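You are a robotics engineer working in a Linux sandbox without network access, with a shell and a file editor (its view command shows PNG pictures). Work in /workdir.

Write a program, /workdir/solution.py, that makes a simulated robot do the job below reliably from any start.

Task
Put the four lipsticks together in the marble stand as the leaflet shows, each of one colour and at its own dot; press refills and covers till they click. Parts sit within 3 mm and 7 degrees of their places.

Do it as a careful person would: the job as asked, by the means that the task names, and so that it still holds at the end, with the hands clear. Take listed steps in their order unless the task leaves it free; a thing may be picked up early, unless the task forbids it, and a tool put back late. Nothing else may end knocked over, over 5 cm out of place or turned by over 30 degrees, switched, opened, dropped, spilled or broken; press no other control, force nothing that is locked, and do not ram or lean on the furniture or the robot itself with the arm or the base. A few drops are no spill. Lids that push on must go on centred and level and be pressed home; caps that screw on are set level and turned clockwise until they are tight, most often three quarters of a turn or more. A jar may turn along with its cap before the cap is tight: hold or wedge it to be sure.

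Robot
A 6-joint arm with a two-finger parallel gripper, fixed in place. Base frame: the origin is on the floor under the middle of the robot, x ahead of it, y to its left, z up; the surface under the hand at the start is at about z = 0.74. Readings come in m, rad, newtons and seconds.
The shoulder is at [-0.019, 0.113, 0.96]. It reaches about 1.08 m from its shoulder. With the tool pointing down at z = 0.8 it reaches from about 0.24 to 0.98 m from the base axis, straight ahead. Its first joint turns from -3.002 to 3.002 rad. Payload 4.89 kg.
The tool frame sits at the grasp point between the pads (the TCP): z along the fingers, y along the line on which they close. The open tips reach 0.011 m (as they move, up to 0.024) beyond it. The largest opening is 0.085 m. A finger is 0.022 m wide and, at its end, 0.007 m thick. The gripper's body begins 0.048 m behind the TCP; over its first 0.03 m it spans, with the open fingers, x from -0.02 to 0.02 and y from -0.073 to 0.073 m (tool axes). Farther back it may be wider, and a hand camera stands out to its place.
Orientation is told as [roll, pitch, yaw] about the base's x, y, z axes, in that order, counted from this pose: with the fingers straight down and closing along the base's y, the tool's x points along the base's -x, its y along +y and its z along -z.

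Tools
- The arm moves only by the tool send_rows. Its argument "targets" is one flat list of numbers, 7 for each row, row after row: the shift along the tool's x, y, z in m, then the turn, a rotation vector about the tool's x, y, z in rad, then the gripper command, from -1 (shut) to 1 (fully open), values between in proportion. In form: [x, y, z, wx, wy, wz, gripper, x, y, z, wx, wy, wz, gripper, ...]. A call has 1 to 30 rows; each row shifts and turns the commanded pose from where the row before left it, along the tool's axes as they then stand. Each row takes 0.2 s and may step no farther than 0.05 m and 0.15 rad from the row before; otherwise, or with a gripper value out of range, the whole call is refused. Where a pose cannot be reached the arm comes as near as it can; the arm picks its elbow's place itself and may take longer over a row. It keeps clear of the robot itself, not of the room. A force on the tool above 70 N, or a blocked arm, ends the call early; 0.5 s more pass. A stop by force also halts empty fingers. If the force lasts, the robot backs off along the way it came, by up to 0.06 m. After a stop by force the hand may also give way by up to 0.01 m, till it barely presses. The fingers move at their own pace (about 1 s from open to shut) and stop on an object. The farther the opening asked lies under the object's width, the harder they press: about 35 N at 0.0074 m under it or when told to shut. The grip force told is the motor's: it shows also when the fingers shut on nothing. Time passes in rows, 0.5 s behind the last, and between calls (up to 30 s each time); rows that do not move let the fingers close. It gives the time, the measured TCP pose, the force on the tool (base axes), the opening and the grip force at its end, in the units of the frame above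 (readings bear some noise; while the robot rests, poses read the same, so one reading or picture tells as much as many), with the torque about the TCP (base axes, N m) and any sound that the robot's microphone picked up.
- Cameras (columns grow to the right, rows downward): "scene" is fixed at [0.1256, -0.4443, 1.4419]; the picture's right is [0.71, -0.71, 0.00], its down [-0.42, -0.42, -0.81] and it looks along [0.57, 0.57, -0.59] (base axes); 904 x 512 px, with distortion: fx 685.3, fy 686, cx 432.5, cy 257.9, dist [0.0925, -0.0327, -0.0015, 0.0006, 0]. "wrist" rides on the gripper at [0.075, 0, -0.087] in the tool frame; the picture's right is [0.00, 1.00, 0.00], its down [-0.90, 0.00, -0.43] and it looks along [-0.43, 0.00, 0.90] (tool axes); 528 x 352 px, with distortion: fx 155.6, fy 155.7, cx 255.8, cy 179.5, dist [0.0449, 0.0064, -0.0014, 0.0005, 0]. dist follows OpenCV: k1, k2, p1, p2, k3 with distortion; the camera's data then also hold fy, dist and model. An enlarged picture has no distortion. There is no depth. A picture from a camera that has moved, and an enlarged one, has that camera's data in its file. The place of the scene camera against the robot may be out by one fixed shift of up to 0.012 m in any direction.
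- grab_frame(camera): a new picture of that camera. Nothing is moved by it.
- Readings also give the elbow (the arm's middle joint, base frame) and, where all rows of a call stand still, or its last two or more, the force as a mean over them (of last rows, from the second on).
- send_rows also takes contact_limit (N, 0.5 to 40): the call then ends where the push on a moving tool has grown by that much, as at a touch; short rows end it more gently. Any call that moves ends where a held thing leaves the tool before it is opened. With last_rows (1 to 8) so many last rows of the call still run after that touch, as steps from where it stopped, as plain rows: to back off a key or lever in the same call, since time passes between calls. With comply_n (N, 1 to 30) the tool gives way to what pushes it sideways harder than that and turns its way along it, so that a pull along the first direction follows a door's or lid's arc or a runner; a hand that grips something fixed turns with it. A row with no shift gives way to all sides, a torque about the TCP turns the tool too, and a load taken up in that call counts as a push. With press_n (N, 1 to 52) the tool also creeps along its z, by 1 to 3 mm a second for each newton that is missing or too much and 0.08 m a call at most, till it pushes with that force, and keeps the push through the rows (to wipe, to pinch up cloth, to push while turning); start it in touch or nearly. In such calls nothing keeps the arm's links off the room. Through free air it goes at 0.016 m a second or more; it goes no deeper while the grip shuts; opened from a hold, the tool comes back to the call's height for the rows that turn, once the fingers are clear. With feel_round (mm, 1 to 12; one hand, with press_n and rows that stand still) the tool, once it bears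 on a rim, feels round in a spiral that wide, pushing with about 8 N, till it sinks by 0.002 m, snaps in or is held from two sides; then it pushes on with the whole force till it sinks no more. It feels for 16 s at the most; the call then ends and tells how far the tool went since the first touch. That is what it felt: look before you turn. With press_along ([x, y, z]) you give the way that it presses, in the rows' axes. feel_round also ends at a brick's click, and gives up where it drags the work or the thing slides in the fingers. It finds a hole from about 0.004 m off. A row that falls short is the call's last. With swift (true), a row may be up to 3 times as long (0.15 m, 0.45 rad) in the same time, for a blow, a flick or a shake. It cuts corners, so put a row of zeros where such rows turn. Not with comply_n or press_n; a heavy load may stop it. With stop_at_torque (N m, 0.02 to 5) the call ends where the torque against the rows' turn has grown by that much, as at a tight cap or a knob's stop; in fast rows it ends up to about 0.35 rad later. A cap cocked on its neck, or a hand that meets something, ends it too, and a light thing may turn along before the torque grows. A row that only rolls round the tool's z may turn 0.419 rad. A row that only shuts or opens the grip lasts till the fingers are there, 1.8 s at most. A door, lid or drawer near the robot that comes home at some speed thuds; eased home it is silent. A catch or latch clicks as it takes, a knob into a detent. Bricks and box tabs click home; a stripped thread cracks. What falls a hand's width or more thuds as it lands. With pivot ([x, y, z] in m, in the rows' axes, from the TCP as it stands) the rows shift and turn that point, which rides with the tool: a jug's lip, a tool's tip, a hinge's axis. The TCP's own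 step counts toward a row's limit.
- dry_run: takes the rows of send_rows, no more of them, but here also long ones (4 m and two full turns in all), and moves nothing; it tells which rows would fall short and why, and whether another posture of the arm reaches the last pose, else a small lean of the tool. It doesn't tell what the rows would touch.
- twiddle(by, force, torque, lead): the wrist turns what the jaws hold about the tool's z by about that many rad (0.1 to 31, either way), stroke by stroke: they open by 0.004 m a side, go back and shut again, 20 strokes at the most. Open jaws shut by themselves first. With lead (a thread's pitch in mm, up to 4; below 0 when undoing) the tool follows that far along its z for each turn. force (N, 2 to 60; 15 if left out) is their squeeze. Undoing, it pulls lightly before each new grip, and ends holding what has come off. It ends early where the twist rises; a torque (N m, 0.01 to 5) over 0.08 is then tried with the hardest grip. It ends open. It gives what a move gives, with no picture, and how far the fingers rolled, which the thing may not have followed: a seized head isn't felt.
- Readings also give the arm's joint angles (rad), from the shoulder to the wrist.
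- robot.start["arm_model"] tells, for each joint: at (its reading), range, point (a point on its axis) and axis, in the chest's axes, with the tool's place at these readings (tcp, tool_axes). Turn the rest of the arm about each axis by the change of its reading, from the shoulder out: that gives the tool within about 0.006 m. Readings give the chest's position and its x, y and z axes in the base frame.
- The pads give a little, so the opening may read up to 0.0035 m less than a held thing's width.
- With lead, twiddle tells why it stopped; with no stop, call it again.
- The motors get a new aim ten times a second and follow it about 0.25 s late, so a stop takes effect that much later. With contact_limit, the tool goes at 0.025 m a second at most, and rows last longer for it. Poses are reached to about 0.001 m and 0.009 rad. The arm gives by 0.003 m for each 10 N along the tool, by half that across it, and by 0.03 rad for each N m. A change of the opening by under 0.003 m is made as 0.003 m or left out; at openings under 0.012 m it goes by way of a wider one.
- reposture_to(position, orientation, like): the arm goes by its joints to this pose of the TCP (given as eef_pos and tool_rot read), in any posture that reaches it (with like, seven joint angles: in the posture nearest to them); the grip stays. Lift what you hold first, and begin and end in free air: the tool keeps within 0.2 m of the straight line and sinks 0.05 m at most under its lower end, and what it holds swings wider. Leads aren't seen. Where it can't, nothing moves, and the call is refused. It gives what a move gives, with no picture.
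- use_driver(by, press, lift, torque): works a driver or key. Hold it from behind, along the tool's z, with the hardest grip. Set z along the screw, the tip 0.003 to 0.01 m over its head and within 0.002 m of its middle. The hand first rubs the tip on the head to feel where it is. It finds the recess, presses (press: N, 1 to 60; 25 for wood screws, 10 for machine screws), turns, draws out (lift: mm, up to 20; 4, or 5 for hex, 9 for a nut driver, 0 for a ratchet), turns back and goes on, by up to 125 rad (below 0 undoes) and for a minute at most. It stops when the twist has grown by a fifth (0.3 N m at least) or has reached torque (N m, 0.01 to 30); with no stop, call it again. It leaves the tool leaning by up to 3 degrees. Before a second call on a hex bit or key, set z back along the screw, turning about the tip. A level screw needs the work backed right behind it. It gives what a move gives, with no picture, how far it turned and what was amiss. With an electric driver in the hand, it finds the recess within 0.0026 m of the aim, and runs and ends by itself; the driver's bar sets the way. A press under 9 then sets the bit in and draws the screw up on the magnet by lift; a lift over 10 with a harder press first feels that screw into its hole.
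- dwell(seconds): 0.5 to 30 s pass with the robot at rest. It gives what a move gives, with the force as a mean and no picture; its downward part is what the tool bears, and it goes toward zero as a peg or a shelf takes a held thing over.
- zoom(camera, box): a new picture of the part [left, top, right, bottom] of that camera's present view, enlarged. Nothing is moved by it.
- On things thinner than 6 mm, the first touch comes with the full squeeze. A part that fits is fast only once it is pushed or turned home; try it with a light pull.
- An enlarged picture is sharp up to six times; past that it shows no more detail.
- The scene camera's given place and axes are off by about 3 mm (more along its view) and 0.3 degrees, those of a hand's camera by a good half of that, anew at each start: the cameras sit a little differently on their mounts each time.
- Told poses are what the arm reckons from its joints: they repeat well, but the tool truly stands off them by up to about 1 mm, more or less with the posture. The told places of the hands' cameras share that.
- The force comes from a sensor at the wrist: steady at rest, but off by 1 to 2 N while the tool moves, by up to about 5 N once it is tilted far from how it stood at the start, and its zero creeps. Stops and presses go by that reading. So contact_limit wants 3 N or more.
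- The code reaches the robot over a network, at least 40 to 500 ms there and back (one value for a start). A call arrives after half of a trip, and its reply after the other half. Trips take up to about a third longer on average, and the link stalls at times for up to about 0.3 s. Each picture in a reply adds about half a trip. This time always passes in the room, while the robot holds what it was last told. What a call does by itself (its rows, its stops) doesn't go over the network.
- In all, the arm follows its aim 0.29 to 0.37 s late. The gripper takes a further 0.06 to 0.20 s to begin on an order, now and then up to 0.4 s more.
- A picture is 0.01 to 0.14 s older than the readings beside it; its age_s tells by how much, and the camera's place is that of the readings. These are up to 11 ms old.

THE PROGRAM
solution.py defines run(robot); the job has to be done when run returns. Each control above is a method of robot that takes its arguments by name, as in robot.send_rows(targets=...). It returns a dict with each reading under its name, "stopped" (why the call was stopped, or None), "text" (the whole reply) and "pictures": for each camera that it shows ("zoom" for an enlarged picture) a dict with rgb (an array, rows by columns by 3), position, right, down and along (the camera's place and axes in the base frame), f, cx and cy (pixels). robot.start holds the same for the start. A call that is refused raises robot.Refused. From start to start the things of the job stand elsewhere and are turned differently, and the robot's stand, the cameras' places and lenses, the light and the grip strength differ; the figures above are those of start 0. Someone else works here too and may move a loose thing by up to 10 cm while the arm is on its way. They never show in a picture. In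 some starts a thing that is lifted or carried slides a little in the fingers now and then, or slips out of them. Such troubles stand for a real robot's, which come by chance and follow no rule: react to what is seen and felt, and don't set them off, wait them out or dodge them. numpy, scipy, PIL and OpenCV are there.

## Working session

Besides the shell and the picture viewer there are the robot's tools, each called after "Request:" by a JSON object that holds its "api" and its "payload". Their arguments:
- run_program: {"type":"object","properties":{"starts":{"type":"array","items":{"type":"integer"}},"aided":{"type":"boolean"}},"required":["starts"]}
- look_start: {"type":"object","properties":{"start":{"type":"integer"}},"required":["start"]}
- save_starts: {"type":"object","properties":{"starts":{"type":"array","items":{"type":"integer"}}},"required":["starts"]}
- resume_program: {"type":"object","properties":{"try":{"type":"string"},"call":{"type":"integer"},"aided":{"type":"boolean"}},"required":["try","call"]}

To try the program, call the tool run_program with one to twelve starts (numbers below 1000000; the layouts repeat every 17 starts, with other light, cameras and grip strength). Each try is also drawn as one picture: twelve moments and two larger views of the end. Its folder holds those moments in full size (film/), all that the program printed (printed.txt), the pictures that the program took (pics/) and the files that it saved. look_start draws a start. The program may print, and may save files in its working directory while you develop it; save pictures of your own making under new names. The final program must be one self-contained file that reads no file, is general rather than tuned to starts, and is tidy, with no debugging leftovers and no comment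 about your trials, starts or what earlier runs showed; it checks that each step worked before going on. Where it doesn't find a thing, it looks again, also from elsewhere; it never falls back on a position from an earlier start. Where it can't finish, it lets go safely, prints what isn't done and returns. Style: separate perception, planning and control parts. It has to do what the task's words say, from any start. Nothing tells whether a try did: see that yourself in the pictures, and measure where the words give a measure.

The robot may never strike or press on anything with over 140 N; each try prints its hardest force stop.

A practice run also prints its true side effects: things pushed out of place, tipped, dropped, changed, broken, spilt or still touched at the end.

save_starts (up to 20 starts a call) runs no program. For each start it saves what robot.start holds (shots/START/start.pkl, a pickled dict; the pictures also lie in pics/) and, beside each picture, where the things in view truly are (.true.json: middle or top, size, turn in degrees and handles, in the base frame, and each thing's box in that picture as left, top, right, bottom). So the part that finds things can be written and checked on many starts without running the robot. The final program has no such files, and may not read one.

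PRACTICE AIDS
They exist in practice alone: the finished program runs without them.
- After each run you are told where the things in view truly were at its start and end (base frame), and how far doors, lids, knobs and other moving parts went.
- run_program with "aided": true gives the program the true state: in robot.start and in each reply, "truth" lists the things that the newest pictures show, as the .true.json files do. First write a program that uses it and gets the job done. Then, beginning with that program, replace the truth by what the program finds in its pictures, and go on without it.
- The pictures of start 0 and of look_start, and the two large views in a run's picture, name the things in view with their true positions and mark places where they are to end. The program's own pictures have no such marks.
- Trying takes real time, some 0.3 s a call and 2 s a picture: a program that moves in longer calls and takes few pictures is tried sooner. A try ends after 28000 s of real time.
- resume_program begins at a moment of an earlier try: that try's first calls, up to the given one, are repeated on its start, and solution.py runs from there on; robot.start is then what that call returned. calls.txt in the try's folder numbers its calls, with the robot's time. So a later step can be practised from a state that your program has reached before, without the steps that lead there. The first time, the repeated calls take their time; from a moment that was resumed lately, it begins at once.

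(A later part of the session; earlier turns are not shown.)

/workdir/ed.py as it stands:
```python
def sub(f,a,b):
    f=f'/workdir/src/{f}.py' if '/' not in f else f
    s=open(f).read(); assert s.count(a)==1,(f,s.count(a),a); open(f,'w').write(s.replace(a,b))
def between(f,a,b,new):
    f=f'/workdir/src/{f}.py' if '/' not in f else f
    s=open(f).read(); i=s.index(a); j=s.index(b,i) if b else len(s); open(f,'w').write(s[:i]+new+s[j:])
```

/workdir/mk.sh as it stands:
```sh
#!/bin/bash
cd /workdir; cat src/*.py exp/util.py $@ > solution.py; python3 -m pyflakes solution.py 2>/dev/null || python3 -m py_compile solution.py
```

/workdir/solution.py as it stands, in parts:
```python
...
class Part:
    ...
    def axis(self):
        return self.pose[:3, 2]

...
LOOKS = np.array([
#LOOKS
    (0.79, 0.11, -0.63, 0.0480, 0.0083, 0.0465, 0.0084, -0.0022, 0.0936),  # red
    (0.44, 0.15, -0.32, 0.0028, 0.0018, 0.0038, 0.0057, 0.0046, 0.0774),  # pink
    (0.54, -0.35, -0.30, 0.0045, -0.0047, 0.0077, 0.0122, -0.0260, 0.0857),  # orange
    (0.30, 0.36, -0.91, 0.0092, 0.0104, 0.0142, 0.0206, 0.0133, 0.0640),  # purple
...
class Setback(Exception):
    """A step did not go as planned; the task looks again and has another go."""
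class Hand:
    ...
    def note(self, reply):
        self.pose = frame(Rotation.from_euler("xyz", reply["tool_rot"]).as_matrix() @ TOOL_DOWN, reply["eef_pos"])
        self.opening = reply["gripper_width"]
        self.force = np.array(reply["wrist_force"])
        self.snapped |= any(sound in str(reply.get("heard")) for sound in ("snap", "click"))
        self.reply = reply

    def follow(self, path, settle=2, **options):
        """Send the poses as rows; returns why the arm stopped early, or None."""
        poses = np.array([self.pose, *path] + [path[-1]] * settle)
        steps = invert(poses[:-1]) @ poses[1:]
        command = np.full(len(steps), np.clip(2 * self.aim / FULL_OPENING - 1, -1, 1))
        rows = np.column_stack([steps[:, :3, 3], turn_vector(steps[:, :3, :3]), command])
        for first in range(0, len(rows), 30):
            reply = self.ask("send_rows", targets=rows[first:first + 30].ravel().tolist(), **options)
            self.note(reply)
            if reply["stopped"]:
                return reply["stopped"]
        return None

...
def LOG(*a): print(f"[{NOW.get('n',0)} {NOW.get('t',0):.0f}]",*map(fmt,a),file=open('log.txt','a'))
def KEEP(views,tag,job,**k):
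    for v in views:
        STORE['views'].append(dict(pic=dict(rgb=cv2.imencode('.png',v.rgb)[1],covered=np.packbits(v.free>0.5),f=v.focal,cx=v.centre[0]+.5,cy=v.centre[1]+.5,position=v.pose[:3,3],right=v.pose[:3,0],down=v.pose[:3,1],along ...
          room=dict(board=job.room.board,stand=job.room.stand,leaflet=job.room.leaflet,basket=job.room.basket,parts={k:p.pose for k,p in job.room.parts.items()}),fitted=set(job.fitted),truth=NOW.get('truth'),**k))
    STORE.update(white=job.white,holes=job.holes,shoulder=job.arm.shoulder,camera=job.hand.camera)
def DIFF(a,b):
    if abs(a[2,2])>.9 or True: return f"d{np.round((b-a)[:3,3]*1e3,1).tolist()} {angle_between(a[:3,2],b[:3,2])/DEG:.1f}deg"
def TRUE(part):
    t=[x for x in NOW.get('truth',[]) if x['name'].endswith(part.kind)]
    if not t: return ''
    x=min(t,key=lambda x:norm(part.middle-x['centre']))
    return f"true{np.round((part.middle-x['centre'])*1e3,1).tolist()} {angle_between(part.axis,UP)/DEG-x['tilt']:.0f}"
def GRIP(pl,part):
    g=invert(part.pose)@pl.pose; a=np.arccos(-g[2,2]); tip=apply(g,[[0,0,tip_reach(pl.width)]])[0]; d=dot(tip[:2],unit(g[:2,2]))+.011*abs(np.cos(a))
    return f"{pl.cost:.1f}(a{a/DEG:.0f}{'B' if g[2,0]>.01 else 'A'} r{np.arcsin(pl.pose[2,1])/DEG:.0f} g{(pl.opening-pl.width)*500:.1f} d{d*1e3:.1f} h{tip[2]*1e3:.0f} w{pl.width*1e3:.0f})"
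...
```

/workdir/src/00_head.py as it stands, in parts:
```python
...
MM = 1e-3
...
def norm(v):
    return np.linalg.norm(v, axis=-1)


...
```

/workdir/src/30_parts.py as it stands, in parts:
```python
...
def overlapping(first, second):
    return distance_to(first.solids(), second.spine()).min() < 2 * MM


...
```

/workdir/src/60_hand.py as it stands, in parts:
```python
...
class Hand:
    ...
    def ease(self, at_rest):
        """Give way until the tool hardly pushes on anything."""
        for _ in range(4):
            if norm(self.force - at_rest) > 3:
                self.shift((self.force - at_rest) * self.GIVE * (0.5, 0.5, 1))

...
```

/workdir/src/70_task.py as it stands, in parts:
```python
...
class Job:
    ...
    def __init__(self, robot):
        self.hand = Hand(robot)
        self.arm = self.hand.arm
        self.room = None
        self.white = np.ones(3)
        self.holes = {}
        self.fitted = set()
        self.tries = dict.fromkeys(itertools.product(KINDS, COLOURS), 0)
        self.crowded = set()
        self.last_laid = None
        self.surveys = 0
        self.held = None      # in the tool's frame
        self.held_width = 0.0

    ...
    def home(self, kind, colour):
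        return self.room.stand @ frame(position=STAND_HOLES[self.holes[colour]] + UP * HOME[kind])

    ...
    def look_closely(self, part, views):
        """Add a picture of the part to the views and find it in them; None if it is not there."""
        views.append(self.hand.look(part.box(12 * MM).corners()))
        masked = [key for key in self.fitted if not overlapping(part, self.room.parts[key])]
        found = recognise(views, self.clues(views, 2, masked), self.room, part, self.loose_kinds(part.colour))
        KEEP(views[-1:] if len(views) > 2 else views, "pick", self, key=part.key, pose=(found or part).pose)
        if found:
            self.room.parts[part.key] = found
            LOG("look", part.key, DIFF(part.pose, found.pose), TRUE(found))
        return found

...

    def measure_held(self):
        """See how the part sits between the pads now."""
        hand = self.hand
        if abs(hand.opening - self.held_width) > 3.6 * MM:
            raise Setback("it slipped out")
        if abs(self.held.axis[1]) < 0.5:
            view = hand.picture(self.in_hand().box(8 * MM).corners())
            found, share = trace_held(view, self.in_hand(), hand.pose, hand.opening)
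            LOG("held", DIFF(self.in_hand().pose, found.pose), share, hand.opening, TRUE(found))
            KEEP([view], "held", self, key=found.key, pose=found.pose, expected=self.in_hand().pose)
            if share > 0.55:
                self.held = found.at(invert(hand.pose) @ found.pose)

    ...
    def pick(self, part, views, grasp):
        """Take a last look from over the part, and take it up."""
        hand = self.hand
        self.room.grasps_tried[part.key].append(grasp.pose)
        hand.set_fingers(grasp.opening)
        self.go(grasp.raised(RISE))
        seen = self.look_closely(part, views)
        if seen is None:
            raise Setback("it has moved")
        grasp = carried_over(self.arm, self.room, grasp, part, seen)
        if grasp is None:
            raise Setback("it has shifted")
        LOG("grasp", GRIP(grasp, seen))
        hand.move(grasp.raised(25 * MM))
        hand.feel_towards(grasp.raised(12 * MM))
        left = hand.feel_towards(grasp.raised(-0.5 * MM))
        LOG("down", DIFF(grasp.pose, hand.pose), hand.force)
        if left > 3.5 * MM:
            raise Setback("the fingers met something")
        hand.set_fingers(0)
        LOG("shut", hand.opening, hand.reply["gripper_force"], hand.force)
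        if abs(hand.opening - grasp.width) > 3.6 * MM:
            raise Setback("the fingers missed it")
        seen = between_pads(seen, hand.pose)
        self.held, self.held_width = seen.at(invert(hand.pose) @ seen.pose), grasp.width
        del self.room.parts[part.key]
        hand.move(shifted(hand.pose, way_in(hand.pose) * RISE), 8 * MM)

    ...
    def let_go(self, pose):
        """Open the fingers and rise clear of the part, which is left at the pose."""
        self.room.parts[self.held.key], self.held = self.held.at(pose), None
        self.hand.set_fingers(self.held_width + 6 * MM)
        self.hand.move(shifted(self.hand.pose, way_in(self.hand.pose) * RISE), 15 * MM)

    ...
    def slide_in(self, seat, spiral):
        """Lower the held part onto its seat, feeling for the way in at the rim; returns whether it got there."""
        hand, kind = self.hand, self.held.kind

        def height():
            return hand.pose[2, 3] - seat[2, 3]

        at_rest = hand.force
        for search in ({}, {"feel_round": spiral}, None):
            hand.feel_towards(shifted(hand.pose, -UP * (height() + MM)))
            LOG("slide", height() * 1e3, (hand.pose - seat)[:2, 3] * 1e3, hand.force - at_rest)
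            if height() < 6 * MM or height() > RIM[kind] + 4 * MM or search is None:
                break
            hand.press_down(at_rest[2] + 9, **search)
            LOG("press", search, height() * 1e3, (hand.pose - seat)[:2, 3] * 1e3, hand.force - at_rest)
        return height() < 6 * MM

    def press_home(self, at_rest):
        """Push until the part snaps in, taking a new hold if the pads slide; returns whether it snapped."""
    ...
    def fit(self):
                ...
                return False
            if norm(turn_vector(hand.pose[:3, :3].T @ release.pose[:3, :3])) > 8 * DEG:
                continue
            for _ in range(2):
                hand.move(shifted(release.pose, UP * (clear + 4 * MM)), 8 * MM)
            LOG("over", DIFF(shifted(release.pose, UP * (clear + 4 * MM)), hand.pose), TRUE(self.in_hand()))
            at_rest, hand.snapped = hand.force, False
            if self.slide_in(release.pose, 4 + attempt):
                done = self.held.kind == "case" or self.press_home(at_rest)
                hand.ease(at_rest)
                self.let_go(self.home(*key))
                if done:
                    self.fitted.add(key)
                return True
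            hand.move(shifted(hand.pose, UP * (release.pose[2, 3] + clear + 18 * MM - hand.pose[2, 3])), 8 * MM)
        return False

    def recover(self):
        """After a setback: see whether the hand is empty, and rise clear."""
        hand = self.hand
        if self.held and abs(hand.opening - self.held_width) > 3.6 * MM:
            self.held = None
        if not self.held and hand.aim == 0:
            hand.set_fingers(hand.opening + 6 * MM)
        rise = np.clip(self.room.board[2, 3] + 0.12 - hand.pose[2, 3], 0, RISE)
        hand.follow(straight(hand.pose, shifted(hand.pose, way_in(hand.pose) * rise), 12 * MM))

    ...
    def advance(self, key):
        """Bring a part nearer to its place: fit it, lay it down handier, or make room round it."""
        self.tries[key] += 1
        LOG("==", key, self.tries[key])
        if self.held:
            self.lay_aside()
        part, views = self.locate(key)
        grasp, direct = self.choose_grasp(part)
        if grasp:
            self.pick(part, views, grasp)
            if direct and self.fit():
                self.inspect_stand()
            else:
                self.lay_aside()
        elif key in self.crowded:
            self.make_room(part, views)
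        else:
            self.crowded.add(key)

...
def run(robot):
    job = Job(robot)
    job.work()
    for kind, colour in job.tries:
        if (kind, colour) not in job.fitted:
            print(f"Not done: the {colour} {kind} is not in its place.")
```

```bash
cd /workdir && grep -A75 "TEST drop cover" runs/022_start22/log.txt | grep -v "height refill-[op]\|height cover-red" | cut -c1-140; grep -h END runs/022*/log.txt; grep -A7 "TEST no press" runs/022*/log.txt | grep -E "TEST|height" | cut -c14-140
```

```text
[546 835] TEST drop cover
[548 838] SETBACK pink cover test drop 
[549 840] == cover-pink 2
[552 842] inspect d[-0.0, -0.0, 0.0] 0.0deg 0.97
[552 842] height cover-pink 1.14 0.88
[558 848] checked cover-pink 0.86 0.38 0.85
[558 848] look cover-pink d[0.4, -0.1, 47.7] 179.3deg true[-0.2, -0.7, -1.2] 180
[563 881] checked cover-pink 0.89 0.46 0.95
[563 881] look cover-pink d[-0.1, 0.1, -47.9] 179.7deg true[-0.2, -0.6, -1.0] 0
[563 881] SETBACK pink cover it has shifted 
[564 883] == cover-pink 3
[570 889] checked cover-pink 0.90 0.42 0.87
[570 889] look cover-pink d[-0.0, -0.2, 47.8] 179.6deg true[-0.2, -0.8, -1.2] 180
[574 921] checked cover-pink 0.91 0.59 0.95
[574 921] look cover-pink d[0.0, -0.2, -47.6] 179.9deg true[-0.3, -0.8, -0.9] 0
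[574 921] SETBACK pink cover it has shifted 
[575 923] == cover-pink 4
[581 930] checked cover-pink 0.88 0.38 0.87
[581 930] look cover-pink d[0.1, 0.3, 47.9] 179.9deg true[-0.2, -0.7, -1.0] 180
[586 959] checked cover-pink 0.86 0.62 0.95
[586 959] look cover-pink d[-0.2, 0.2, -47.9] 179.6deg true[-0.2, -0.4, -0.9] 0
[586 959] SETBACK pink cover it has shifted 
[587 961] == cover-orange 1
[593 968] checked cover-orange 0.98 0.83 0.96
[593 968] look cover-orange d[0.9, -0.2, 0.0] 0.1deg true[-0.9, -1.4, -1.5] 0
[597 975] checked cover-orange 0.94 0.87 0.98
[597 975] look cover-orange d[0.1, 0.0, 0.0] 0.1deg true[-0.9, -1.3, -1.5] 0
[597 975] grasp 1.6(a45A r0 g5.0 d9.1 h32 w21)
[600 981] down d[0.2, -0.1, -0.6] 0.2deg [0.0, 0.0, -0.4]
[601 982] shut 0.0207 27.20 [1.1, 0.3, 0.3]
[606 993] held d[1.2, 0.2, -0.7] 3.7deg 0.93 0.0207 true[-0.1, -0.1, -2.1] 3
[607 993] stand d[0.2, 0.2, -0.3] 0.0deg 0.96
[609 997] over d[-0.1, 0.2, -0.6] 0.2deg true[1.2, 0.1, -1.9] -4
[610 1001] slide 3.51 [0.9, 0.4] [0.5, 0.5, 0.1]
[611 1002] push -2.50 [0.1, 0.5, 3.2] False
[612 1004] push -3.00 [-0.4, 0.7, 8.1] False
[613 1005] push -3.30 [-0.4, 1.0, 10.7] False
[614 1006] push -3.70 [-0.9, 0.9, 14.4] False
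[615 1008]    ! ['heard: snap']
[615 1008] push -4.40 [-0.4, 1.4, 15.7] True
[624 1019] inspect d[0.0, -0.2, 0.0] 0.0deg 0.97
[624 1019] height cover-pink 1.09 0.90
[624 1019] height cover-orange -0.31 0.82
[624 1019] == cover-purple 1
[632 1025] checked cover-purple 0.88 0.90 0.86
[632 1025] look cover-purple d[2.6, 1.1, 0.0] 0.5deg true[-0.7, -0.9, -1.5] 0
[636 1032] checked cover-purple 0.83 0.91 0.88
[636 1032] look cover-purple d[0.0, 0.0, 0.0] 0.0deg true[-0.7, -0.9, -1.5] 0
[636 1032] grasp 2.0(a60A r0 g5.0 d9.1 h38 w21)
[639 1038] down d[-0.1, -0.1, 0.7] 0.0deg [2.4, 0.2, -1.0]
[640 1040] shut 0.0204 26.40 [2.6, 1.1, -1.3]
[644 1048] held d[0.3, -0.8, -0.3] 0.1deg 0.89 0.0204 true[-0.8, -0.7, -1.1] 0
[645 1048] stand d[-0.1, 0.2, -0.2] 0.0deg 0.94
[647 1052] over d[0.2, 0.6, -0.1] 0.1deg true[1.2, -0.5, -1.4] 0
[648 1056] slide 1.36 [0.9, 0.6] [0.7, -1.0, 4.7]
[648 1056] TEST no press cover
[655 1065] inspect d[-0.3, 0.2, -0.0] 0.0deg 0.97
[655 1065] height cover-pink 0.97 0.89
[655 1065] height cover-orange -1.06 0.88
[655 1065] height cover-purple 0.57 0.88
[655 1065] == cover-purple 2
[661 1070] checked cover-purple 1.00 0.64 0.78
[661 1070] look cover-purple d[-0.2, 0.2, 47.1] 177.8deg true[-1.4, -1.3, -2.3] 178
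[665 1106] checked cover-purple 0.87 0.59 0.83
[665 1106] look cover-purple d[-0.2, -0.0, 1.0] 1.5deg true[-1.2, -0.9, -1.3] 178
[665 1106] grasp 1.5(a105A r-1 g5.0 d9.1 h8 w21)
[668 1112] down d[-0.7, -0.0, -0.3] 0.4deg [-0.8, 0.0, 1.9]
[669 1113] shut 0.0207 26.40 [-0.6, 0.1, 2.5]
[674 1124] held d[0.4, -2.3, -6.5] 5.7deg 0.87 0.0207 true[0.8, -4.8, -4.2] -8
[676 1130] laid d[-0.3, -0.9, -1.2] 0.3deg [0.4, 0.8, -0.3]
[711 1245] END cpu 234.95 rss 304
[768 1322] END cpu 246.98 rss 365
t21/log.txt:[333 482] TEST no press refill
t21/log.txt-[338 487] height refill-red 0.12 0.99
t21/log.txt-[338 487] height refill-pink 0.36 0.96
t21/log.txt-[338 487] height refill-orange 1.15 0.94
t21/log.txt-[338 487] height case-purple -0.59 0.89
t21/log.txt:[568 893] TEST no press cover
t21/log.txt-[573 898] height cover-red -0.25 0.88
t21/log.txt-[573 898] height cover-pink 0.30 0.90
t21/log.txt-[573 898] height cover-orange 1.34 0.87
t21/log.txt-[573 898] height refill-purple 0.65 0.90
t22/log.txt:[385 564] TEST no press refill
t22/log.txt-[390 570] height refill-red 0.18 0.95
t22/log.txt-[390 570] height refill-pink -0.0616 0.91
t22/log.txt-[390 570] height refill-orange 0.48 0.95
t22/log.txt-[390 570] height case-purple -0.65 0.88
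t22/log.txt:[648 1056] TEST no press cover
t22/log.txt-[655 1065] height cover-red -0.27 0.88
t22/log.txt-[655 1065] height cover-pink 0.97 0.89
t22/log.txt-[655 1065] height cover-orange -1.06 0.88
t22/log.txt-[655 1065] height cover-purple 0.57 0.88
```

```bash
cd /workdir && python3 - <<'E'
from ed import *
sub('70_task','masked = [key for key in self.fitted if not overlapping(part, self.room.parts[key])]',
 'masked = [key for key in self.fitted if norm((self.room.parts[key].middle - part.middle)[:2]) > 8 * MM]')
sub('70_task','''                done = self.held.kind == "case" or self.press_home(at_rest)
                hand.ease(at_rest)
                self.let_go(self.home(*key))
                if done:
                    self.fitted.add(key)
                return True
''','''                done = self.held.kind == "case" or self.press_home(at_rest)
                self.silent_presses[key] = 0 if done else self.silent_presses[key] + 1
                if done or self.silent_presses[key] >= 3:
                    self.fitted.add(key)
                hand.ease(at_rest)
                self.let_go(self.home(*key))
                return True
''')
sub('70_task','''        self.crowded = set()
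''','''        self.silent_presses = defaultdict(int)
        self.crowded = set()
''')
sub('70_task','''            print(f"Not done: the {colour} {kind} is not in its place.")''','''            print(f"Not done: the {colour} {kind} is not in its place.")
        elif job.silent_presses[kind, colour]:
            print(f"Not sure: the {colour} {kind} was pressed as far as it goes, but no click was heard.")''')
E
sed -n '/def fit(self)/,/def recover/p' src/70_task.py
```

```text
    def fit(self):
        """Put the held part in its place; returns False if it is still in the hand."""
        hand, key = self.hand, self.held.key
        clear = CLEAR[self.held.kind]
        for attempt in range(4):
            release = self.plan_letting_go([self.home(*key)], hand.pose if attempt else None)
            if release is None:
                return False
            self.go(shifted(release.pose, UP * (clear + 18 * MM)))
            self.measure_held()
            home = self.sight_hole()
            if home is None and attempt == 0:
                self.inspect_stand()
                continue
            release = self.plan_letting_go([self.home(*key) if home is None else home], hand.pose)
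            if release is None:
                return False
            if norm(turn_vector(hand.pose[:3, :3].T @ release.pose[:3, :3])) > 8 * DEG:
                continue
            for _ in range(2):
                hand.move(shifted(release.pose, UP * (clear + 4 * MM)), 8 * MM)
            LOG("over", DIFF(shifted(release.pose, UP * (clear + 4 * MM)), hand.pose), TRUE(self.in_hand()))
            at_rest, hand.snapped = hand.force, False
            if self.slide_in(release.pose, 4 + attempt):
                done = self.held.kind == "case" or self.press_home(at_rest)
                self.silent_presses[key] = 0 if done else self.silent_presses[key] + 1
                if done or self.silent_presses[key] >= 3:
                    self.fitted.add(key)
                hand.ease(at_rest)
                self.let_go(self.home(*key))
                return True
            hand.move(shifted(hand.pose, UP * (release.pose[2, 3] + clear + 18 * MM - hand.pose[2, 3])), 8 * MM)
        return False

    def recover(self):
```

```bash
cd /workdir && python3 - <<'E'
from ed import *
sub('70_task','''                self.silent_presses[key] = 0 if done else self.silent_presses[key] + 1
                if done or self.silent_presses[key] >= 3:
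                    self.fitted.add(key)
                hand.ease(at_rest)
''','''                hand.ease(at_rest)
                self.silent_presses[key] = 0 if done else self.silent_presses[key] + 1
                if done or self.silent_presses[key] >= 3:
                    self.fitted.add(key)
''')
sub('60_hand','''            if reply["stopped"]:
                return reply["stopped"]
''','''            if "left the tool" in str(reply["stopped"]):
                raise Setback("it slipped out")
            if reply["stopped"]:
                return reply["stopped"]
''')
sub('60_hand','''    def follow(self, path''','''    def holds(self, width):
        return abs(self.opening - width) < 3.6 * MM

    def follow(self, path''')
sub('60_hand','        self.reply = reply\n','')
sub('70_task','''        if abs(hand.opening - self.held_width) > 3.6 * MM:
            raise Setback("it slipped out")
        if abs(self.held.axis[1]) < 0.5:''','''        self.check_hold()
        if abs(self.held.axis[1]) < 0.5:''')
sub('70_task','''    def measure_held(self):''','''    def check_hold(self):
        if not self.hand.holds(self.held_width):
            raise Setback("it slipped out")

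    def measure_held(self):''')
sub('70_task','''        if abs(hand.opening - grasp.width) > 3.6 * MM:''','''        if not hand.holds(grasp.width):''')
sub('70_task','''        if self.held and abs(hand.opening - self.held_width) > 3.6 * MM:
            self.held = None
''','''        if self.held:
            hand.follow([hand.pose], settle=3)
            if not hand.holds(self.held_width):
                self.held = None
''')
sub('70_task','''        for search in ({}, {"feel_round": spiral}, None):
''','''        for search in ({}, {"feel_round": spiral}, None):
            self.check_hold()
''')
sub('70_task','hand.opening, hand.reply["gripper_force"], hand.force','hand.opening, hand.force')
E
grep -n "left the tool" -A3 runs/021*/log.txt | grep -v "!\|==" | head -5; sed -n '/def recover/,/the whole job/p' src/70_task.py
cat > build.py <<'E'
"""Final build: src/*.py without the logging."""
import glob,re,ast,builtins
text=''.join(open(f).read() for f in sorted(glob.glob('/workdir/src/*.py')))
lines=[l for l in text.split('\n') if not re.match(r'\s*(LOG|KEEP)\(',l) and l.strip() not in('#LOOKS','#END')]
text='\n'.join(lines)
assert not re.search(r'\b(LOG|KEEP|DIFF|TRUE|GRIP|truth|traceback)\b',text)
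tree=ast.parse(text)
open('/workdir/solution.py','w').write(text)
words=re.findall(r'\w+',text)
for n in ast.walk(tree):
    if isinstance(n,(ast.FunctionDef,ast.ClassDef)) and words.count(n.name)<2 and not n.name.startswith('__') and n.name!='run': print('unused def',n.name)
    if isinstance(n,ast.Attribute) and isinstance(n.ctx,ast.Store) and words.count(n.attr)<2: print('unused attr',n.attr)
    if isinstance(n,ast.FunctionDef):
        st={x.id for x in ast.walk(n) if isinstance(x,ast.Name) and isinstance(x.ctx,ast.Store)}|{a.arg for a in n.args.args}
        ld={x.id for x in ast.walk(n) if isinstance(x,ast.Name) and isinstance(x.ctx,ast.Load)}
        for v in st-ld-{'_','self'}: print('unused local',n.name,v)
for n in tree.body:
    if isinstance(n,ast.Assign):
        for x in ast.walk(n):
            if isinstance(x,ast.Name) and isinstance(x.ctx,ast.Store) and words.count(x.id)<2: print('unused const',x.id)
    if isinstance(n,(ast.Import,ast.ImportFrom)):
        for a in n.names:
            if words.count(a.asname or a.name)<2: print('unused import',a.name)
print(len(lines),'lines; longest',max(map(len,lines)),'; over 120:',sum(len(l)>120 for l in lines))
E
python3 build.py
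```

```text
runs/021_start11/log.txt:28:[107 129] SETBACK pink case stopped in row 20: the held thing left the tool; the commanded pose is now the measured one
runs/021_start11/log.txt-30-[207 191] survey 12 11
runs/021_start11/log.txt-31-[213 212] checked case-pink 0.90 0.84 0.95
--
runs/021_start11/log.txt:39:[222 228] SETBACK pink case stopped in row 5: the held thing left the tool; the commanded pose is now the measured one
    def recover(self):
        """After a setback: see whether the hand is empty, and rise clear."""
        hand = self.hand
        if self.held:
            hand.follow([hand.pose], settle=3)
            if not hand.holds(self.held_width):
                self.held = None
        if not self.held and hand.aim == 0:
            hand.set_fingers(hand.opening + 6 * MM)
        rise = np.clip(self.room.board[2, 3] + 0.12 - hand.pose[2, 3], 0, RISE)
        hand.follow(straight(hand.pose, shifted(hand.pose, way_in(hand.pose) * rise), 12 * MM))

    # --------------------------------------------------------------- the whole job
1945 lines; longest 129 ; over 120: 21
```

```bash
cd /workdir && awk 'length>120 {print FILENAME":"FNR": "$0}' src/*.py | grep -v "LOG(\|KEEP("; ./mk.sh
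```

```text
src/10_models.py:107:     "refill": Shape([(0, 0, BLACK), (0, 5.2, BLACK), (1.4, 6.5, BLACK), (18, 6.5, GOLD), (18, 8.5, GOLD), (40.4, 8.5, GOLD),
src/10_models.py:255:         for pose, (low, high) in ((self.board, BOARD), (self.board, WIDE_TRAY), (self.board, NARROW_TRAY), (self.stand, STAND)):
src/30_parts.py:55:         rays = np.float32(unit(np.dstack([(pixels - view.centre) / view.focal, np.ones(coarse[::-1])])) @ view.pose[:3, :3].T)
src/30_parts.py:65:         rows, columns = np.clip(pixels[..., 1], 0, len(self.depth) - 1), np.clip(pixels[..., 0], 0, len(self.depth.T) - 1)
src/30_parts.py:66:         return self.votes[rows, columns, channels] / 100, norm(points - self.view.pose[:3, 3]) < self.depth[rows, columns]
src/30_parts.py:135:     agreement = cv2.GaussianBlur((total / (views + 0.7)).reshape(len(xs), len(ys), -1), (0, 0), 0.7).reshape(total.shape)
src/30_parts.py:176:         if support > best_support and not any(overlapping(a.part, b.part) for a, b in itertools.combinations(choice, 2)):
src/40_arm.py:93:         return np.minimum(arm.clearance(path, opening, solids), distance_to(solids, apply_each(path, points)).min(axis=1))
src/40_arm.py:108:         for leave, arrive in sorted(itertools.product(detours, detours), key=lambda pair: np.sum(pair @ np.array([1, 1, 0.1]))):
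src/40_arm.py:148:         room = np.minimum(arm.clearance(batch, FULL_OPENING, solids), distance_to(solids, apply_each(batch, tips)).min(axis=1))
src/50_grasp.py:56:     costs = 3 * np.maximum(1 - contact / (17 * MM), 0) + 3 * np.maximum(1 - depth / (8 * MM), 0) + off_middle / (40 * MM)
src/50_grasp.py:84:     costs[downward] = np.where(reached, np.maximum(0.6 - joints[:, 2], 0) * 2 + np.maximum(np.abs(joints[:, 5]) - 2.5, 0)
src/50_grasp.py:123:         totals = costs[batch] + [crowding(arm, poses[batch], width, gap, solids, fineness.room) + (gaps[0] - gap) / (5 * MM)
src/50_grasp.py:154:         totals += 1.5 * ((norm((poses - tried)[..., :3, 3]) < 15 * MM) & (norm((poses - tried)[..., :3, :3]).max(axis=-1) < 0.3))
src/50_grasp.py:205:     """The level direction in which a lying part is best rolled, and how far it can go with no more than a given drop."""
src/50_grasp.py:226:     inward, forward = (-inward * np.sign(inward[2]) * np.cos(angle) - way * np.sin(angle) for angle in (lean, lean - np.pi / 2))
src/50_grasp.py:227:     contact = axis_frame(inward, apply(part.pose, UP * part.shape.grip.mean()) - inward * part.shape.radius, flip * forward)
src/70_task.py:63:         board, _ = find_board(scene, frame(position=(0.2, 0, DESK_HEIGHT)), 0.85, np.arange(-180, 180, 5) * DEG, 12 * MM)
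src/70_task.py:67:         self.room = room = Room.around(find_board(wide, room.board, 0.04 + farther, np.arange(-4, 4.1, 0.5) * DEG, 3 * MM)[0])
src/70_task.py:93:         """Look over the desk for the parts that are still loose; later times also round its edges, and from other places."""
src/70_task.py:424:         return min(waiting, key=lambda key: (KINDS.index(key[0]), self.tries[key] // 4, key in self.crowded), default=None)
```

Request:
{"api": "run_program", "payload": {"starts": [100,101,102,103,104,105,106,107,108,109,112,113]}}

```text
start 100: the program ran to its end; ended at 878 s after 509 calls; force stops 0; side effects: none; picture: runs/023_start100/film.png
truly, at the start (base frame, m): lipstick case middle [0.499, 0.234, 0.75], turned -90.0 degrees; lipstick case middle [0.582, 0.613, 0.766], turned 22.0 degrees; lipstick case middle [0.541, 0.503, 0.766], turned -165.0 degrees; lipstick case middle [0.631, 0.648, 0.75], turned 1.0 degrees; lipstick refill middle [0.475, 0.37, 0.749], turned -161.0 degrees; lipstick cover middle [0.577, 0.016, 0.759], turned 95.0 degrees; lipstick refill middle [0.747, 0.265, 0.748], turned -53.0 degrees; lipstick cover middle [0.78, 0.005, 0.751], turned -178.0 degrees; lipstick refill middle [0.777, 0.528, 0.749], turned 24.0 degrees; lipstick cover middle [0.561, 0.074, 0.759], turned -5.0 degrees; lipstick refill middle [0.735, 0.331, 0.75], turned 57.0 degrees; lipstick cover middle [0.522, 0.098, 0.755], turned -142.0 degrees; lipstick work board middle [0.625, 0.265, 0.75], turned -90.0 degrees; lipstick stand middle [0.622, 0.265, 0.761], turned -90.0 degrees
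truly, at the end (base frame, m): lipstick case middle [0.632, 0.336, 0.776], turned -60.0 degrees; lipstick case middle [0.632, 0.288, 0.776], turned -82.0 degrees; lipstick case middle [0.631, 0.242, 0.776], turned 92.0 degrees; lipstick case middle [0.631, 0.192, 0.776], turned -130.0 degrees; lipstick cover middle [0.632, 0.336, 0.818], turned 125.0 degrees; lipstick cover middle [0.632, 0.288, 0.818], turned -115.0 degrees; lipstick cover middle [0.631, 0.242, 0.818], turned -158.0 degrees; lipstick cover middle [0.631, 0.192, 0.818], turned -42.0 degrees; lipstick stand middle [0.622, 0.265, 0.761], turned -90.0 degrees; lipstick work board middle [0.625, 0.265, 0.75], turned -90.0 degrees; lipstick leaflet middle [0.88, 0.265, 0.873], turned -90.0 degrees
red cover: it has moved

start 101: the program ran to its end; ended at 1024 s after 642 calls; force stops 0; side effects: none; picture: runs/023_start101/film.png
truly, at the start (base frame, m): lipstick case middle [0.377, 0.726, 0.758], turned -160.0 degrees; lipstick case middle [0.2, 0.634, 0.766], turned -128.0 degrees; lipstick case middle [0.228, 0.583, 0.758], turned -45.0 degrees; lipstick case middle [0.254, 0.637, 0.769], turned -45.0 degrees; lipstick refill middle [0.236, 0.446, 0.749], turned 49.0 degrees; lipstick cover middle [0.744, 0.297, 0.758], turned -108.0 degrees; lipstick refill middle [0.446, 0.624, 0.756], turned -161.0 degrees; lipstick cover middle [0.54, 0.296, 0.759], turned -135.0 degrees; lipstick refill middle [0.327, 0.737, 0.757], turned -137.0 degrees; lipstick cover middle [0.679, 0.216, 0.758], turned -156.0 degrees; lipstick refill middle [0.509, 0.613, 0.749], turned 101.0 degrees; lipstick cover middle [0.746, 0.434, 0.751], turned 67.0 degrees; lipstick stand middle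 [0.465, 0.486, 0.761], turned -45.0 degrees; lipstick work board middle [0.467, 0.488, 0.75], turned -45.0 degrees
truly, at the end (base frame, m): lipstick case middle [0.419, 0.542, 0.776], turned -91.0 degrees; lipstick case middle [0.454, 0.508, 0.776], turned -74.0 degrees; lipstick case middle [0.488, 0.474, 0.776], turned 3.0 degrees; lipstick case middle [0.521, 0.44, 0.776], turned -5.0 degrees; lipstick cover middle [0.419, 0.542, 0.818], turned -113.0 degrees; lipstick cover middle [0.454, 0.508, 0.818], turned -121.0 degrees; lipstick cover middle [0.488, 0.474, 0.818], turned -132.0 degrees; lipstick cover middle [0.521, 0.44, 0.818], turned -176.0 degrees; lipstick stand middle [0.464, 0.485, 0.761], turned -45.0 degrees; lipstick work board middle [0.467, 0.488, 0.75], turned -45.0 degrees; lipstick leaflet middle [0.647, 0.668, 0.873], turned -45.0 degrees
red case: it has moved

start 102: the program ran to its end; ended at 1130 s after 801 calls; force stops 0; side effects: none; picture: runs/023_start102/film.png
truly, at the start (base frame, m): lipstick case middle [0.75, 0.427, 0.758], turned 51.0 degrees; lipstick case middle [0.602, 0.389, 0.75], turned -91.0 degrees; lipstick case middle [0.849, 0.307, 0.75], turned 90.0 degrees; lipstick case middle [0.596, 0.312, 0.75], turned 93.0 degrees; lipstick refill middle [0.645, 0.258, 0.756], turned -18.0 degrees; lipstick cover middle [0.685, -0.127, 0.758], turned -21.0 degrees; lipstick refill middle [0.788, -0.073, 0.757], turned -63.0 degrees; lipstick cover middle [0.883, -0.224, 0.751], turned -179.0 degrees; lipstick refill middle [0.691, 0.456, 0.749], turned -71.0 degrees; lipstick cover middle [0.644, -0.084, 0.758], turned 83.0 degrees; lipstick refill middle [0.838, 0.202, 0.748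], turned 113.0 degrees; lipstick cover middle [0.601, -0.145, 0.751], turned 176.0 degrees; lipstick stand middle [0.722, 0.065, 0.761], turned -90.0 degrees; lipstick work board middle [0.725, 0.065, 0.75], turned -90.0 degrees; lipstick leaflet middle [0.972, 0.048, 0.873], turned -90.0 degrees
truly, at the end (base frame, m): lipstick case middle [0.731, 0.137, 0.776], turned 157.0 degrees; lipstick case middle [0.732, 0.088, 0.776], turned 84.0 degrees; lipstick case middle [0.731, 0.041, 0.776], turned 57.0 degrees; lipstick case middle [0.731, -0.007, 0.776], turned 112.0 degrees; lipstick cover middle [0.731, 0.137, 0.818], turned 139.0 degrees; lipstick cover middle [0.732, 0.088, 0.818], turned -85.0 degrees; lipstick cover middle [0.731, 0.041, 0.818], turned -64.0 degrees; lipstick cover middle [0.731, -0.007, 0.818], turned 147.0 degrees; lipstick stand middle [0.722, 0.065, 0.761], turned -90.0 degrees; lipstick work board middle [0.725, 0.065, 0.75], turned -90.0 degrees; lipstick leaflet middle [0.972, 0.048, 0.873], turned -90.0 degrees
orange refill: it slipped out
pink cover: it slipped out

start 103: the program ran to its end; ended at 1321 s after 1096 calls; force stops 0; side effects: none; picture: runs/023_start103/film.png
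truly, at the start (base frame, m): lipstick case middle [0.589, 0.395, 0.766], turned 129.0 degrees; lipstick case middle [0.574, 0.705, 0.758], turned 130.0 degrees; lipstick case middle [0.566, 0.243, 0.75], turned 88.0 degrees; lipstick case middle [0.63, 0.571, 0.769], turned -90.0 degrees; lipstick refill middle [0.677, 0.753, 0.749], turned -90.0 degrees; lipstick cover middle [0.772, 0.022, 0.757], turned -31.0 degrees; lipstick refill middle [0.789, 0.526, 0.748], turned -18.0 degrees; lipstick cover middle [0.711, 0.038, 0.758], turned -170.0 degrees; lipstick refill middle [0.792, 0.579, 0.749], turned 108.0 degrees; lipstick cover middle [0.624, -0.014, 0.759], turned 93.0 degrees; lipstick refill middle [0.798, 0.342, 0.748], turned 62.0 degrees; lipstick cover middle [0.778, 0.076, 0.75], turned -91.0 degrees; lipstick stand middle [0.672, 0.315, 0.761], turned -90.0 degrees
truly, at the end (base frame, m): lipstick case middle [0.682, 0.387, 0.776], turned 42.0 degrees; lipstick case middle [0.682, 0.34, 0.776], turned -140.0 degrees; lipstick case middle [0.681, 0.291, 0.776], turned 15.0 degrees; lipstick case middle [0.681, 0.243, 0.776], turned 31.0 degrees; lipstick cover middle [0.682, 0.387, 0.818], turned -57.0 degrees; lipstick cover middle [0.682, 0.34, 0.818], turned 62.0 degrees; lipstick cover middle [0.681, 0.291, 0.818], turned 70.0 degrees; lipstick cover middle [0.681, 0.243, 0.818], turned 116.0 degrees; lipstick stand middle [0.672, 0.315, 0.761], turned -90.0 degrees; lipstick work board middle [0.675, 0.315, 0.75], turned -90.0 degrees; lipstick leaflet middle [0.93, 0.315, 0.873], turned -90.0 degrees
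pink refill: it slipped out
pink refill: the fingers missed it
pink cover: it slipped out
purple cover: it slipped out

start 104: the program ran to its end; ended at 906 s after 540 calls; force stops 0; side effects: none; picture: runs/023_start104/film.png
truly, at the start (base frame, m): lipstick case middle [0.657, 0.404, 0.766], turned -151.0 degrees; lipstick case middle [0.695, 0.741, 0.758], turned -116.0 degrees; lipstick case middle [0.641, 0.516, 0.766], turned 63.0 degrees; lipstick case middle [0.622, 0.597, 0.758], turned 124.0 degrees; lipstick refill middle [0.548, 0.466, 0.749], turned -176.0 degrees; lipstick cover middle [0.662, 0.205, 0.759], turned -64.0 degrees; lipstick refill middle [0.798, 0.238, 0.757], turned -108.0 degrees; lipstick cover middle [0.63, 0.117, 0.757], turned -179.0 degrees; lipstick refill middle [0.872, 0.627, 0.749], turned -6.0 degrees; lipstick cover middle [0.811, -0.006, 0.75], turned -91.0 degrees; lipstick refill middle [0.837, 0.537, 0.748], turned 78.0 degrees; lipstick cover middle [0.567, 0.317, 0.751], turned -10.0 degrees
truly, at the end (base frame, m): lipstick case middle [0.731, 0.438, 0.776], turned -179.0 degrees; lipstick case middle [0.731, 0.39, 0.776], turned -152.0 degrees; lipstick case middle [0.731, 0.342, 0.776], turned 33.0 degrees; lipstick case middle [0.73, 0.294, 0.776], turned 96.0 degrees; lipstick cover middle [0.731, 0.438, 0.818], turned -34.0 degrees; lipstick cover middle [0.731, 0.39, 0.818], turned 156.0 degrees; lipstick cover middle [0.731, 0.342, 0.818], turned 93.0 degrees; lipstick cover middle [0.73, 0.294, 0.818], turned 109.0 degrees; lipstick stand middle [0.722, 0.366, 0.761], turned -90.0 degrees; lipstick work board middle [0.725, 0.365, 0.75], turned -90.0 degrees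; lipstick leaflet middle [0.975, 0.279, 0.873], turned -91.0 degrees
red cover: it has moved

start 105: the program ran to its end; ended at 852 s after 561 calls; force stops 0; side effects: none; picture: runs/023_start105/film.png
truly, at the start (base frame, m): lipstick case middle [0.654, 0.424, 0.766], turned 127.0 degrees; lipstick case middle [0.596, 0.639, 0.758], turned 116.0 degrees; lipstick case middle [0.828, 0.698, 0.758], turned 102.0 degrees; lipstick case middle [0.68, 0.621, 0.769], turned -90.0 degrees; lipstick refill middle [0.613, 0.467, 0.75], turned -131.0 degrees; lipstick cover middle [0.66, 0.151, 0.759], turned 43.0 degrees; lipstick refill middle [0.792, 0.47, 0.757], turned 130.0 degrees; lipstick cover middle [0.678, 0.107, 0.759], turned 134.0 degrees; lipstick refill middle [0.742, 0.712, 0.756], turned -84.0 degrees; lipstick cover middle [0.804, 0.125, 0.758], turned 113.0 degrees; lipstick refill middle [0.836, 0.372, 0.75], turned 33.0 degrees; lipstick cover middle [0.734, 0.017, 0.758], turned 90.0 degrees
truly, at the end (base frame, m): lipstick case middle [0.732, 0.437, 0.776], turned -99.0 degrees; lipstick case middle [0.731, 0.389, 0.776], turned -100.0 degrees; lipstick case middle [0.731, 0.341, 0.776], turned 172.0 degrees; lipstick case middle [0.731, 0.293, 0.776], turned 27.0 degrees; lipstick cover middle [0.732, 0.437, 0.818], turned -46.0 degrees; lipstick cover middle [0.731, 0.389, 0.818], turned 170.0 degrees; lipstick cover middle [0.731, 0.341, 0.818], turned 154.0 degrees; lipstick cover middle [0.731, 0.293, 0.818], turned 132.0 degrees; lipstick stand middle [0.722, 0.365, 0.761], turned -90.0 degrees; lipstick work board middle [0.725, 0.365, 0.75], turned -90.0 degrees; lipstick leaflet middle [0.98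, 0.381, 0.873], turned -89.0 degrees

start 106: the program ran to its end; ended at 858 s after 510 calls; force stops 0; side effects: none; picture: runs/023_start106/film.png
truly, at the start (base frame, m): lipstick case middle [0.702, 0.679, 0.758], turned 124.0 degrees; lipstick case middle [0.539, 0.66, 0.766], turned 103.0 degrees; lipstick case middle [0.505, 0.154, 0.75], turned 94.0 degrees; lipstick case middle [0.541, 0.431, 0.766], turned 144.0 degrees; lipstick refill middle [0.552, 0.368, 0.756], turned 70.0 degrees; lipstick cover middle [0.461, 0.279, 0.751], turned 5.0 degrees; lipstick refill middle [0.696, 0.294, 0.756], turned 112.0 degrees; lipstick cover middle [0.57, 0.023, 0.758], turned -59.0 degrees; lipstick refill middle [0.487, 0.483, 0.749], turned 9.0 degrees; lipstick cover middle [0.588, 0.101, 0.758], turned -123.0 degrees; lipstick refill middle [0.743, 0.276, 0.748], turned -33.0 degrees; lipstick cover middle [0.689, 0.056, 0.758], turned 177.0 degrees
truly, at the end (base frame, m): lipstick case middle [0.631, 0.388, 0.776], turned 12.0 degrees; lipstick case middle [0.631, 0.339, 0.776], turned -137.0 degrees; lipstick case middle [0.631, 0.291, 0.776], turned 102.0 degrees; lipstick case middle [0.63, 0.243, 0.776], turned -96.0 degrees; lipstick cover middle [0.631, 0.388, 0.818], turned 151.0 degrees; lipstick cover middle [0.631, 0.339, 0.818], turned 174.0 degrees; lipstick cover middle [0.631, 0.291, 0.818], turned 166.0 degrees; lipstick cover middle [0.63, 0.243, 0.818], turned 177.0 degrees; lipstick stand middle [0.622, 0.315, 0.761], turned -90.0 degrees; lipstick work board middle [0.625, 0.315, 0.75], turned -90.0 degrees; lipstick leaflet middle [0.88, 0.315, 0.873], turned -90.0 degrees

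start 107: the program ran to its end; ended at 1853 s after 2151 calls; force stops 0; side effects: ls case orange on the floor; picture: runs/023_start107/film.png
truly, at the start (base frame, m): lipstick case middle [0.68, 0.413, 0.769], turned -69.0 degrees; lipstick case middle [0.605, 0.563, 0.758], turned 137.0 degrees; lipstick case middle [0.837, 0.505, 0.75], turned 83.0 degrees; lipstick case middle [0.848, 0.617, 0.75], turned 92.0 degrees; lipstick refill middle [0.597, 0.386, 0.749], turned 41.0 degrees; lipstick cover middle [0.737, -0.173, 0.751], turned -79.0 degrees; lipstick refill middle [0.846, 0.332, 0.748], turned 17.0 degrees; lipstick cover middle [0.668, 0.06, 0.758], turned -15.0 degrees; lipstick refill middle [0.544, 0.52, 0.749], turned -25.0 degrees; lipstick cover middle [0.571, 0.042, 0.751], turned -1.0 degrees; lipstick refill middle [0.864, 0.44, 0.749], turned 169.0 degrees; lipstick cover middle [0.679, -0.035, 0.758], turned 34.0 degrees; lipstick stand middle [0.722, 0.265, 0.761], turned -90.0 degrees; lipstick work board middle [0.725, 0.265, 0.75], turned -90.0 degrees
truly, at the end (base frame, m): 
pink case: it has moved
orange case: it slipped out
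orange case: it slipped out
orange case: it was not found
orange case: it was not found
orange case: it was not found
orange case: it was not found
orange case: it was not found
orange case: it was not found
orange case: it was not found
orange case: it was not found
orange case: it was not found
orange case: it was not found
orange case: it was not found
orange case: it was not found
orange case: it was not found
purple cover: it slipped out
purple cover: it slipped out
Not done: the orange case is not in its place.
Not done: the orange refill is not in its place.
Not done: the orange cover is not in its place.

start 108: the program ran to its end; ended at 1053 s after 695 calls; force stops 0; side effects: none; picture: runs/023_start108/film.png
truly, at the start (base frame, m): lipstick case middle [0.207, 0.645, 0.75], turned 135.0 degrees; lipstick case middle [0.016, 0.911, 0.758], turned 38.0 degrees; lipstick case middle [0.055, 0.804, 0.75], turned 135.0 degrees; lipstick case middle [0.166, 0.7, 0.75], turned 137.0 degrees; lipstick refill middle [0.159, 0.978, 0.757], turned -136.0 degrees; lipstick cover middle [0.438, 0.479, 0.758], turned 110.0 degrees; lipstick refill middle [0.493, 0.595, 0.757], turned -172.0 degrees; lipstick cover middle [0.394, 0.533, 0.759], turned -143.0 degrees; lipstick refill middle [0.085, 0.981, 0.748], turned 126.0 degrees; lipstick cover middle [0.615, 0.532, 0.758], turned 147.0 degrees; lipstick refill middle [0.282, 0.918, 0.748], turned -90.0 degrees; lipstick cover middle [0.592, 0.68, 0.75], turned 79.0 degrees; lipstick stand middle [0.323, 0.698, 0.761], turned -45.0 degrees; lipstick work board middle [0.325, 0.7, 0.75], turned -45.0 degrees
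truly, at the end (base frame, m): lipstick case middle [0.28, 0.755, 0.776], turned 161.0 degrees; lipstick case middle [0.312, 0.722, 0.776], turned 154.0 degrees; lipstick case middle [0.346, 0.687, 0.776], turned -119.0 degrees; lipstick case middle [0.381, 0.654, 0.776], turned -154.0 degrees; lipstick cover middle [0.28, 0.755, 0.818], turned 12.0 degrees; lipstick cover middle [0.312, 0.722, 0.818], turned -164.0 degrees; lipstick cover middle [0.346, 0.687, 0.818], turned -151.0 degrees; lipstick cover middle [0.381, 0.654, 0.818], turned -162.0 degrees; lipstick stand middle [0.323, 0.698, 0.761], turned -45.0 degrees; lipstick work board middle [0.325, 0.7, 0.75], turned -45.0 degrees; lipstick leaflet middle [0.474, 0.897, 0.873], turned -44.0 degrees
red case: it has moved

start 109: the program ran to its end; ended at 829 s after 506 calls; force stops 0; side effects: none; picture: runs/023_start109/film.png
truly, at the start (base frame, m): lipstick case middle [0.58, -0.324, 0.766], turned 157.0 degrees; lipstick case middle [0.788, -0.054, 0.758], turned -144.0 degrees; lipstick case middle [0.688, -0.176, 0.75], turned 46.0 degrees; lipstick case middle [0.668, -0.235, 0.766], turned -117.0 degrees; lipstick refill middle [0.901, -0.148, 0.748], turned 27.0 degrees; lipstick cover middle [0.425, -0.451, 0.755], turned 147.0 degrees; lipstick refill middle [0.828, -0.357, 0.748], turned -146.0 degrees; lipstick cover middle [0.622, -0.313, 0.759], turned -111.0 degrees; lipstick refill middle [0.891, -0.252, 0.756], turned 121.0 degrees; lipstick cover middle [0.491, -0.466, 0.759], turned 85.0 degrees; lipstick refill middle [0.804, -0.285, 0.781], turned -135.0 degrees; lipstick cover middle [0.387, -0.569, 0.759], turned -28.0 degrees
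truly, at the end (base frame, m): lipstick case middle [0.684, -0.349, 0.776], turned 129.0 degrees; lipstick case middle [0.65, -0.384, 0.776], turned -174.0 degrees; lipstick case middle [0.616, -0.417, 0.776], turned -136.0 degrees; lipstick case middle [0.582, -0.451, 0.776], turned -162.0 degrees; lipstick cover middle [0.684, -0.349, 0.818], turned 120.0 degrees; lipstick cover middle [0.65, -0.384, 0.818], turned 101.0 degrees; lipstick cover middle [0.616, -0.417, 0.818], turned 114.0 degrees; lipstick cover middle [0.582, -0.451, 0.818], turned 142.0 degrees; lipstick stand middle [0.627, -0.394, 0.761], turned -135.0 degrees; lipstick work board middle [0.629, -0.396, 0.75], turned -135.0 degrees; lipstick leaflet middle [0.818, -0.549, 0.873], turned -135.0 degrees
red cover: it has shifted

start 112: the program ran to its end; ended at 1058 s after 588 calls; force stops 0; side effects: none; picture: runs/023_start112/film.png
truly, at the start (base frame, m): lipstick case middle [0.599, 0.275, 0.766], turned 47.0 degrees; lipstick case middle [0.55, 0.67, 0.758], turned 32.0 degrees; lipstick case middle [0.589, 0.555, 0.766], turned 163.0 degrees; lipstick case middle [0.63, 0.571, 0.769], turned -90.0 degrees; lipstick refill middle [0.785, 0.662, 0.751], turned -57.0 degrees; lipstick cover middle [0.725, 0.083, 0.759], turned 172.0 degrees; lipstick refill middle [0.791, 0.226, 0.748], turned 56.0 degrees; lipstick cover middle [0.729, 0.031, 0.759], turned -135.0 degrees; lipstick refill middle [0.589, 0.449, 0.756], turned -161.0 degrees; lipstick cover middle [0.636, 0.145, 0.759], turned 176.0 degrees; lipstick refill middle [0.802, 0.468, 0.748], turned -136.0 degrees; lipstick cover middle [0.71, -0.009, 0.758], turned 167.0 degrees; lipstick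 stand middle [0.672, 0.315, 0.761], turned -90.0 degrees; lipstick work board middle [0.675, 0.315, 0.75], turned -90.0 degrees
truly, at the end (base frame, m): lipstick case middle [0.681, 0.387, 0.776], turned -44.0 degrees; lipstick case middle [0.68, 0.338, 0.776], turned 92.0 degrees; lipstick case middle [0.681, 0.29, 0.776], turned -139.0 degrees; lipstick case middle [0.681, 0.242, 0.776], turned -29.0 degrees; lipstick cover middle [0.681, 0.387, 0.818], turned -159.0 degrees; lipstick cover middle [0.68, 0.338, 0.818], turned -71.0 degrees; lipstick cover middle [0.681, 0.29, 0.818], turned -169.0 degrees; lipstick cover middle [0.681, 0.242, 0.818], turned -110.0 degrees; lipstick stand middle [0.672, 0.315, 0.761], turned -90.0 degrees; lipstick work board middle [0.675, 0.315, 0.75], turned -90.0 degrees; lipstick leaflet middle [0.93, 0.315, 0.873], turned -90.0 degrees

start 113: the program ran to its end; ended at 1202 s after 663 calls; force stops 0; side effects: none; picture: runs/023_start113/film.png
truly, at the start (base frame, m): lipstick case middle [0.605, -0.012, 0.766], turned 50.0 degrees; lipstick case middle [0.59, 0.22, 0.766], turned 123.0 degrees; lipstick case middle [0.66, 0.304, 0.75], turned -175.0 degrees; lipstick case middle [0.787, 0.262, 0.75], turned -86.0 degrees; lipstick refill middle [0.765, 0.216, 0.756], turned 145.0 degrees; lipstick cover middle [0.656, -0.492, 0.751], turned 57.0 degrees; lipstick refill middle [0.783, -0.026, 0.75], turned -6.0 degrees; lipstick cover middle [0.61, -0.092, 0.759], turned 73.0 degrees; lipstick refill middle [0.488, 0.093, 0.749], turned -4.0 degrees; lipstick cover middle [0.584, -0.287, 0.758], turned 99.0 degrees; lipstick refill middle [0.778, -0.058, 0.753], turned 57.0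 degrees; lipstick cover middle [0.728, -0.348, 0.759], turned -43.0 degrees; pink pyjama shorts middle [0.671, 0.484, 0.781], its own corners (two of the hem, then the upper outer ends) [[0.627, 0.499, 0.745], [0.635, 0.388, 0.746], [0.748, 0.384, 0.745], [0.77, 0.513, 0.747]], the middle of its top edge [0.699, 0.418, 0.745], 17% lying open; washing basket middle [0.675, 0.464, 0.78], turned -90.0 degrees; lipstick work board middle [0.675, -0.085, 0.75], turned -90.0 degrees; lipstick stand middle [0.672, -0.085, 0.761], turned -90.0 degrees
truly, at the end (base frame, m): lipstick case middle [0.68, -0.012, 0.776], turned -178.0 degrees; lipstick case middle [0.681, -0.061, 0.776], turned -148.0 degrees; lipstick case middle [0.68, -0.109, 0.776], turned 41.0 degrees; lipstick case middle [0.68, -0.156, 0.776], turned 65.0 degrees; lipstick cover middle [0.68, -0.012, 0.818], turned 19.0 degrees; lipstick cover middle [0.681, -0.061, 0.818], turned -101.0 degrees; lipstick cover middle [0.68, -0.109, 0.818], turned 169.0 degrees; lipstick cover middle [0.68, -0.156, 0.818], turned 176.0 degrees; lipstick stand middle [0.671, -0.084, 0.761], turned -90.0 degrees; lipstick work board middle [0.675, -0.085, 0.75], turned -90.0 degrees; lipstick leaflet middle [0.93, -0.085, 0.873], turned -90.0 degrees
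```

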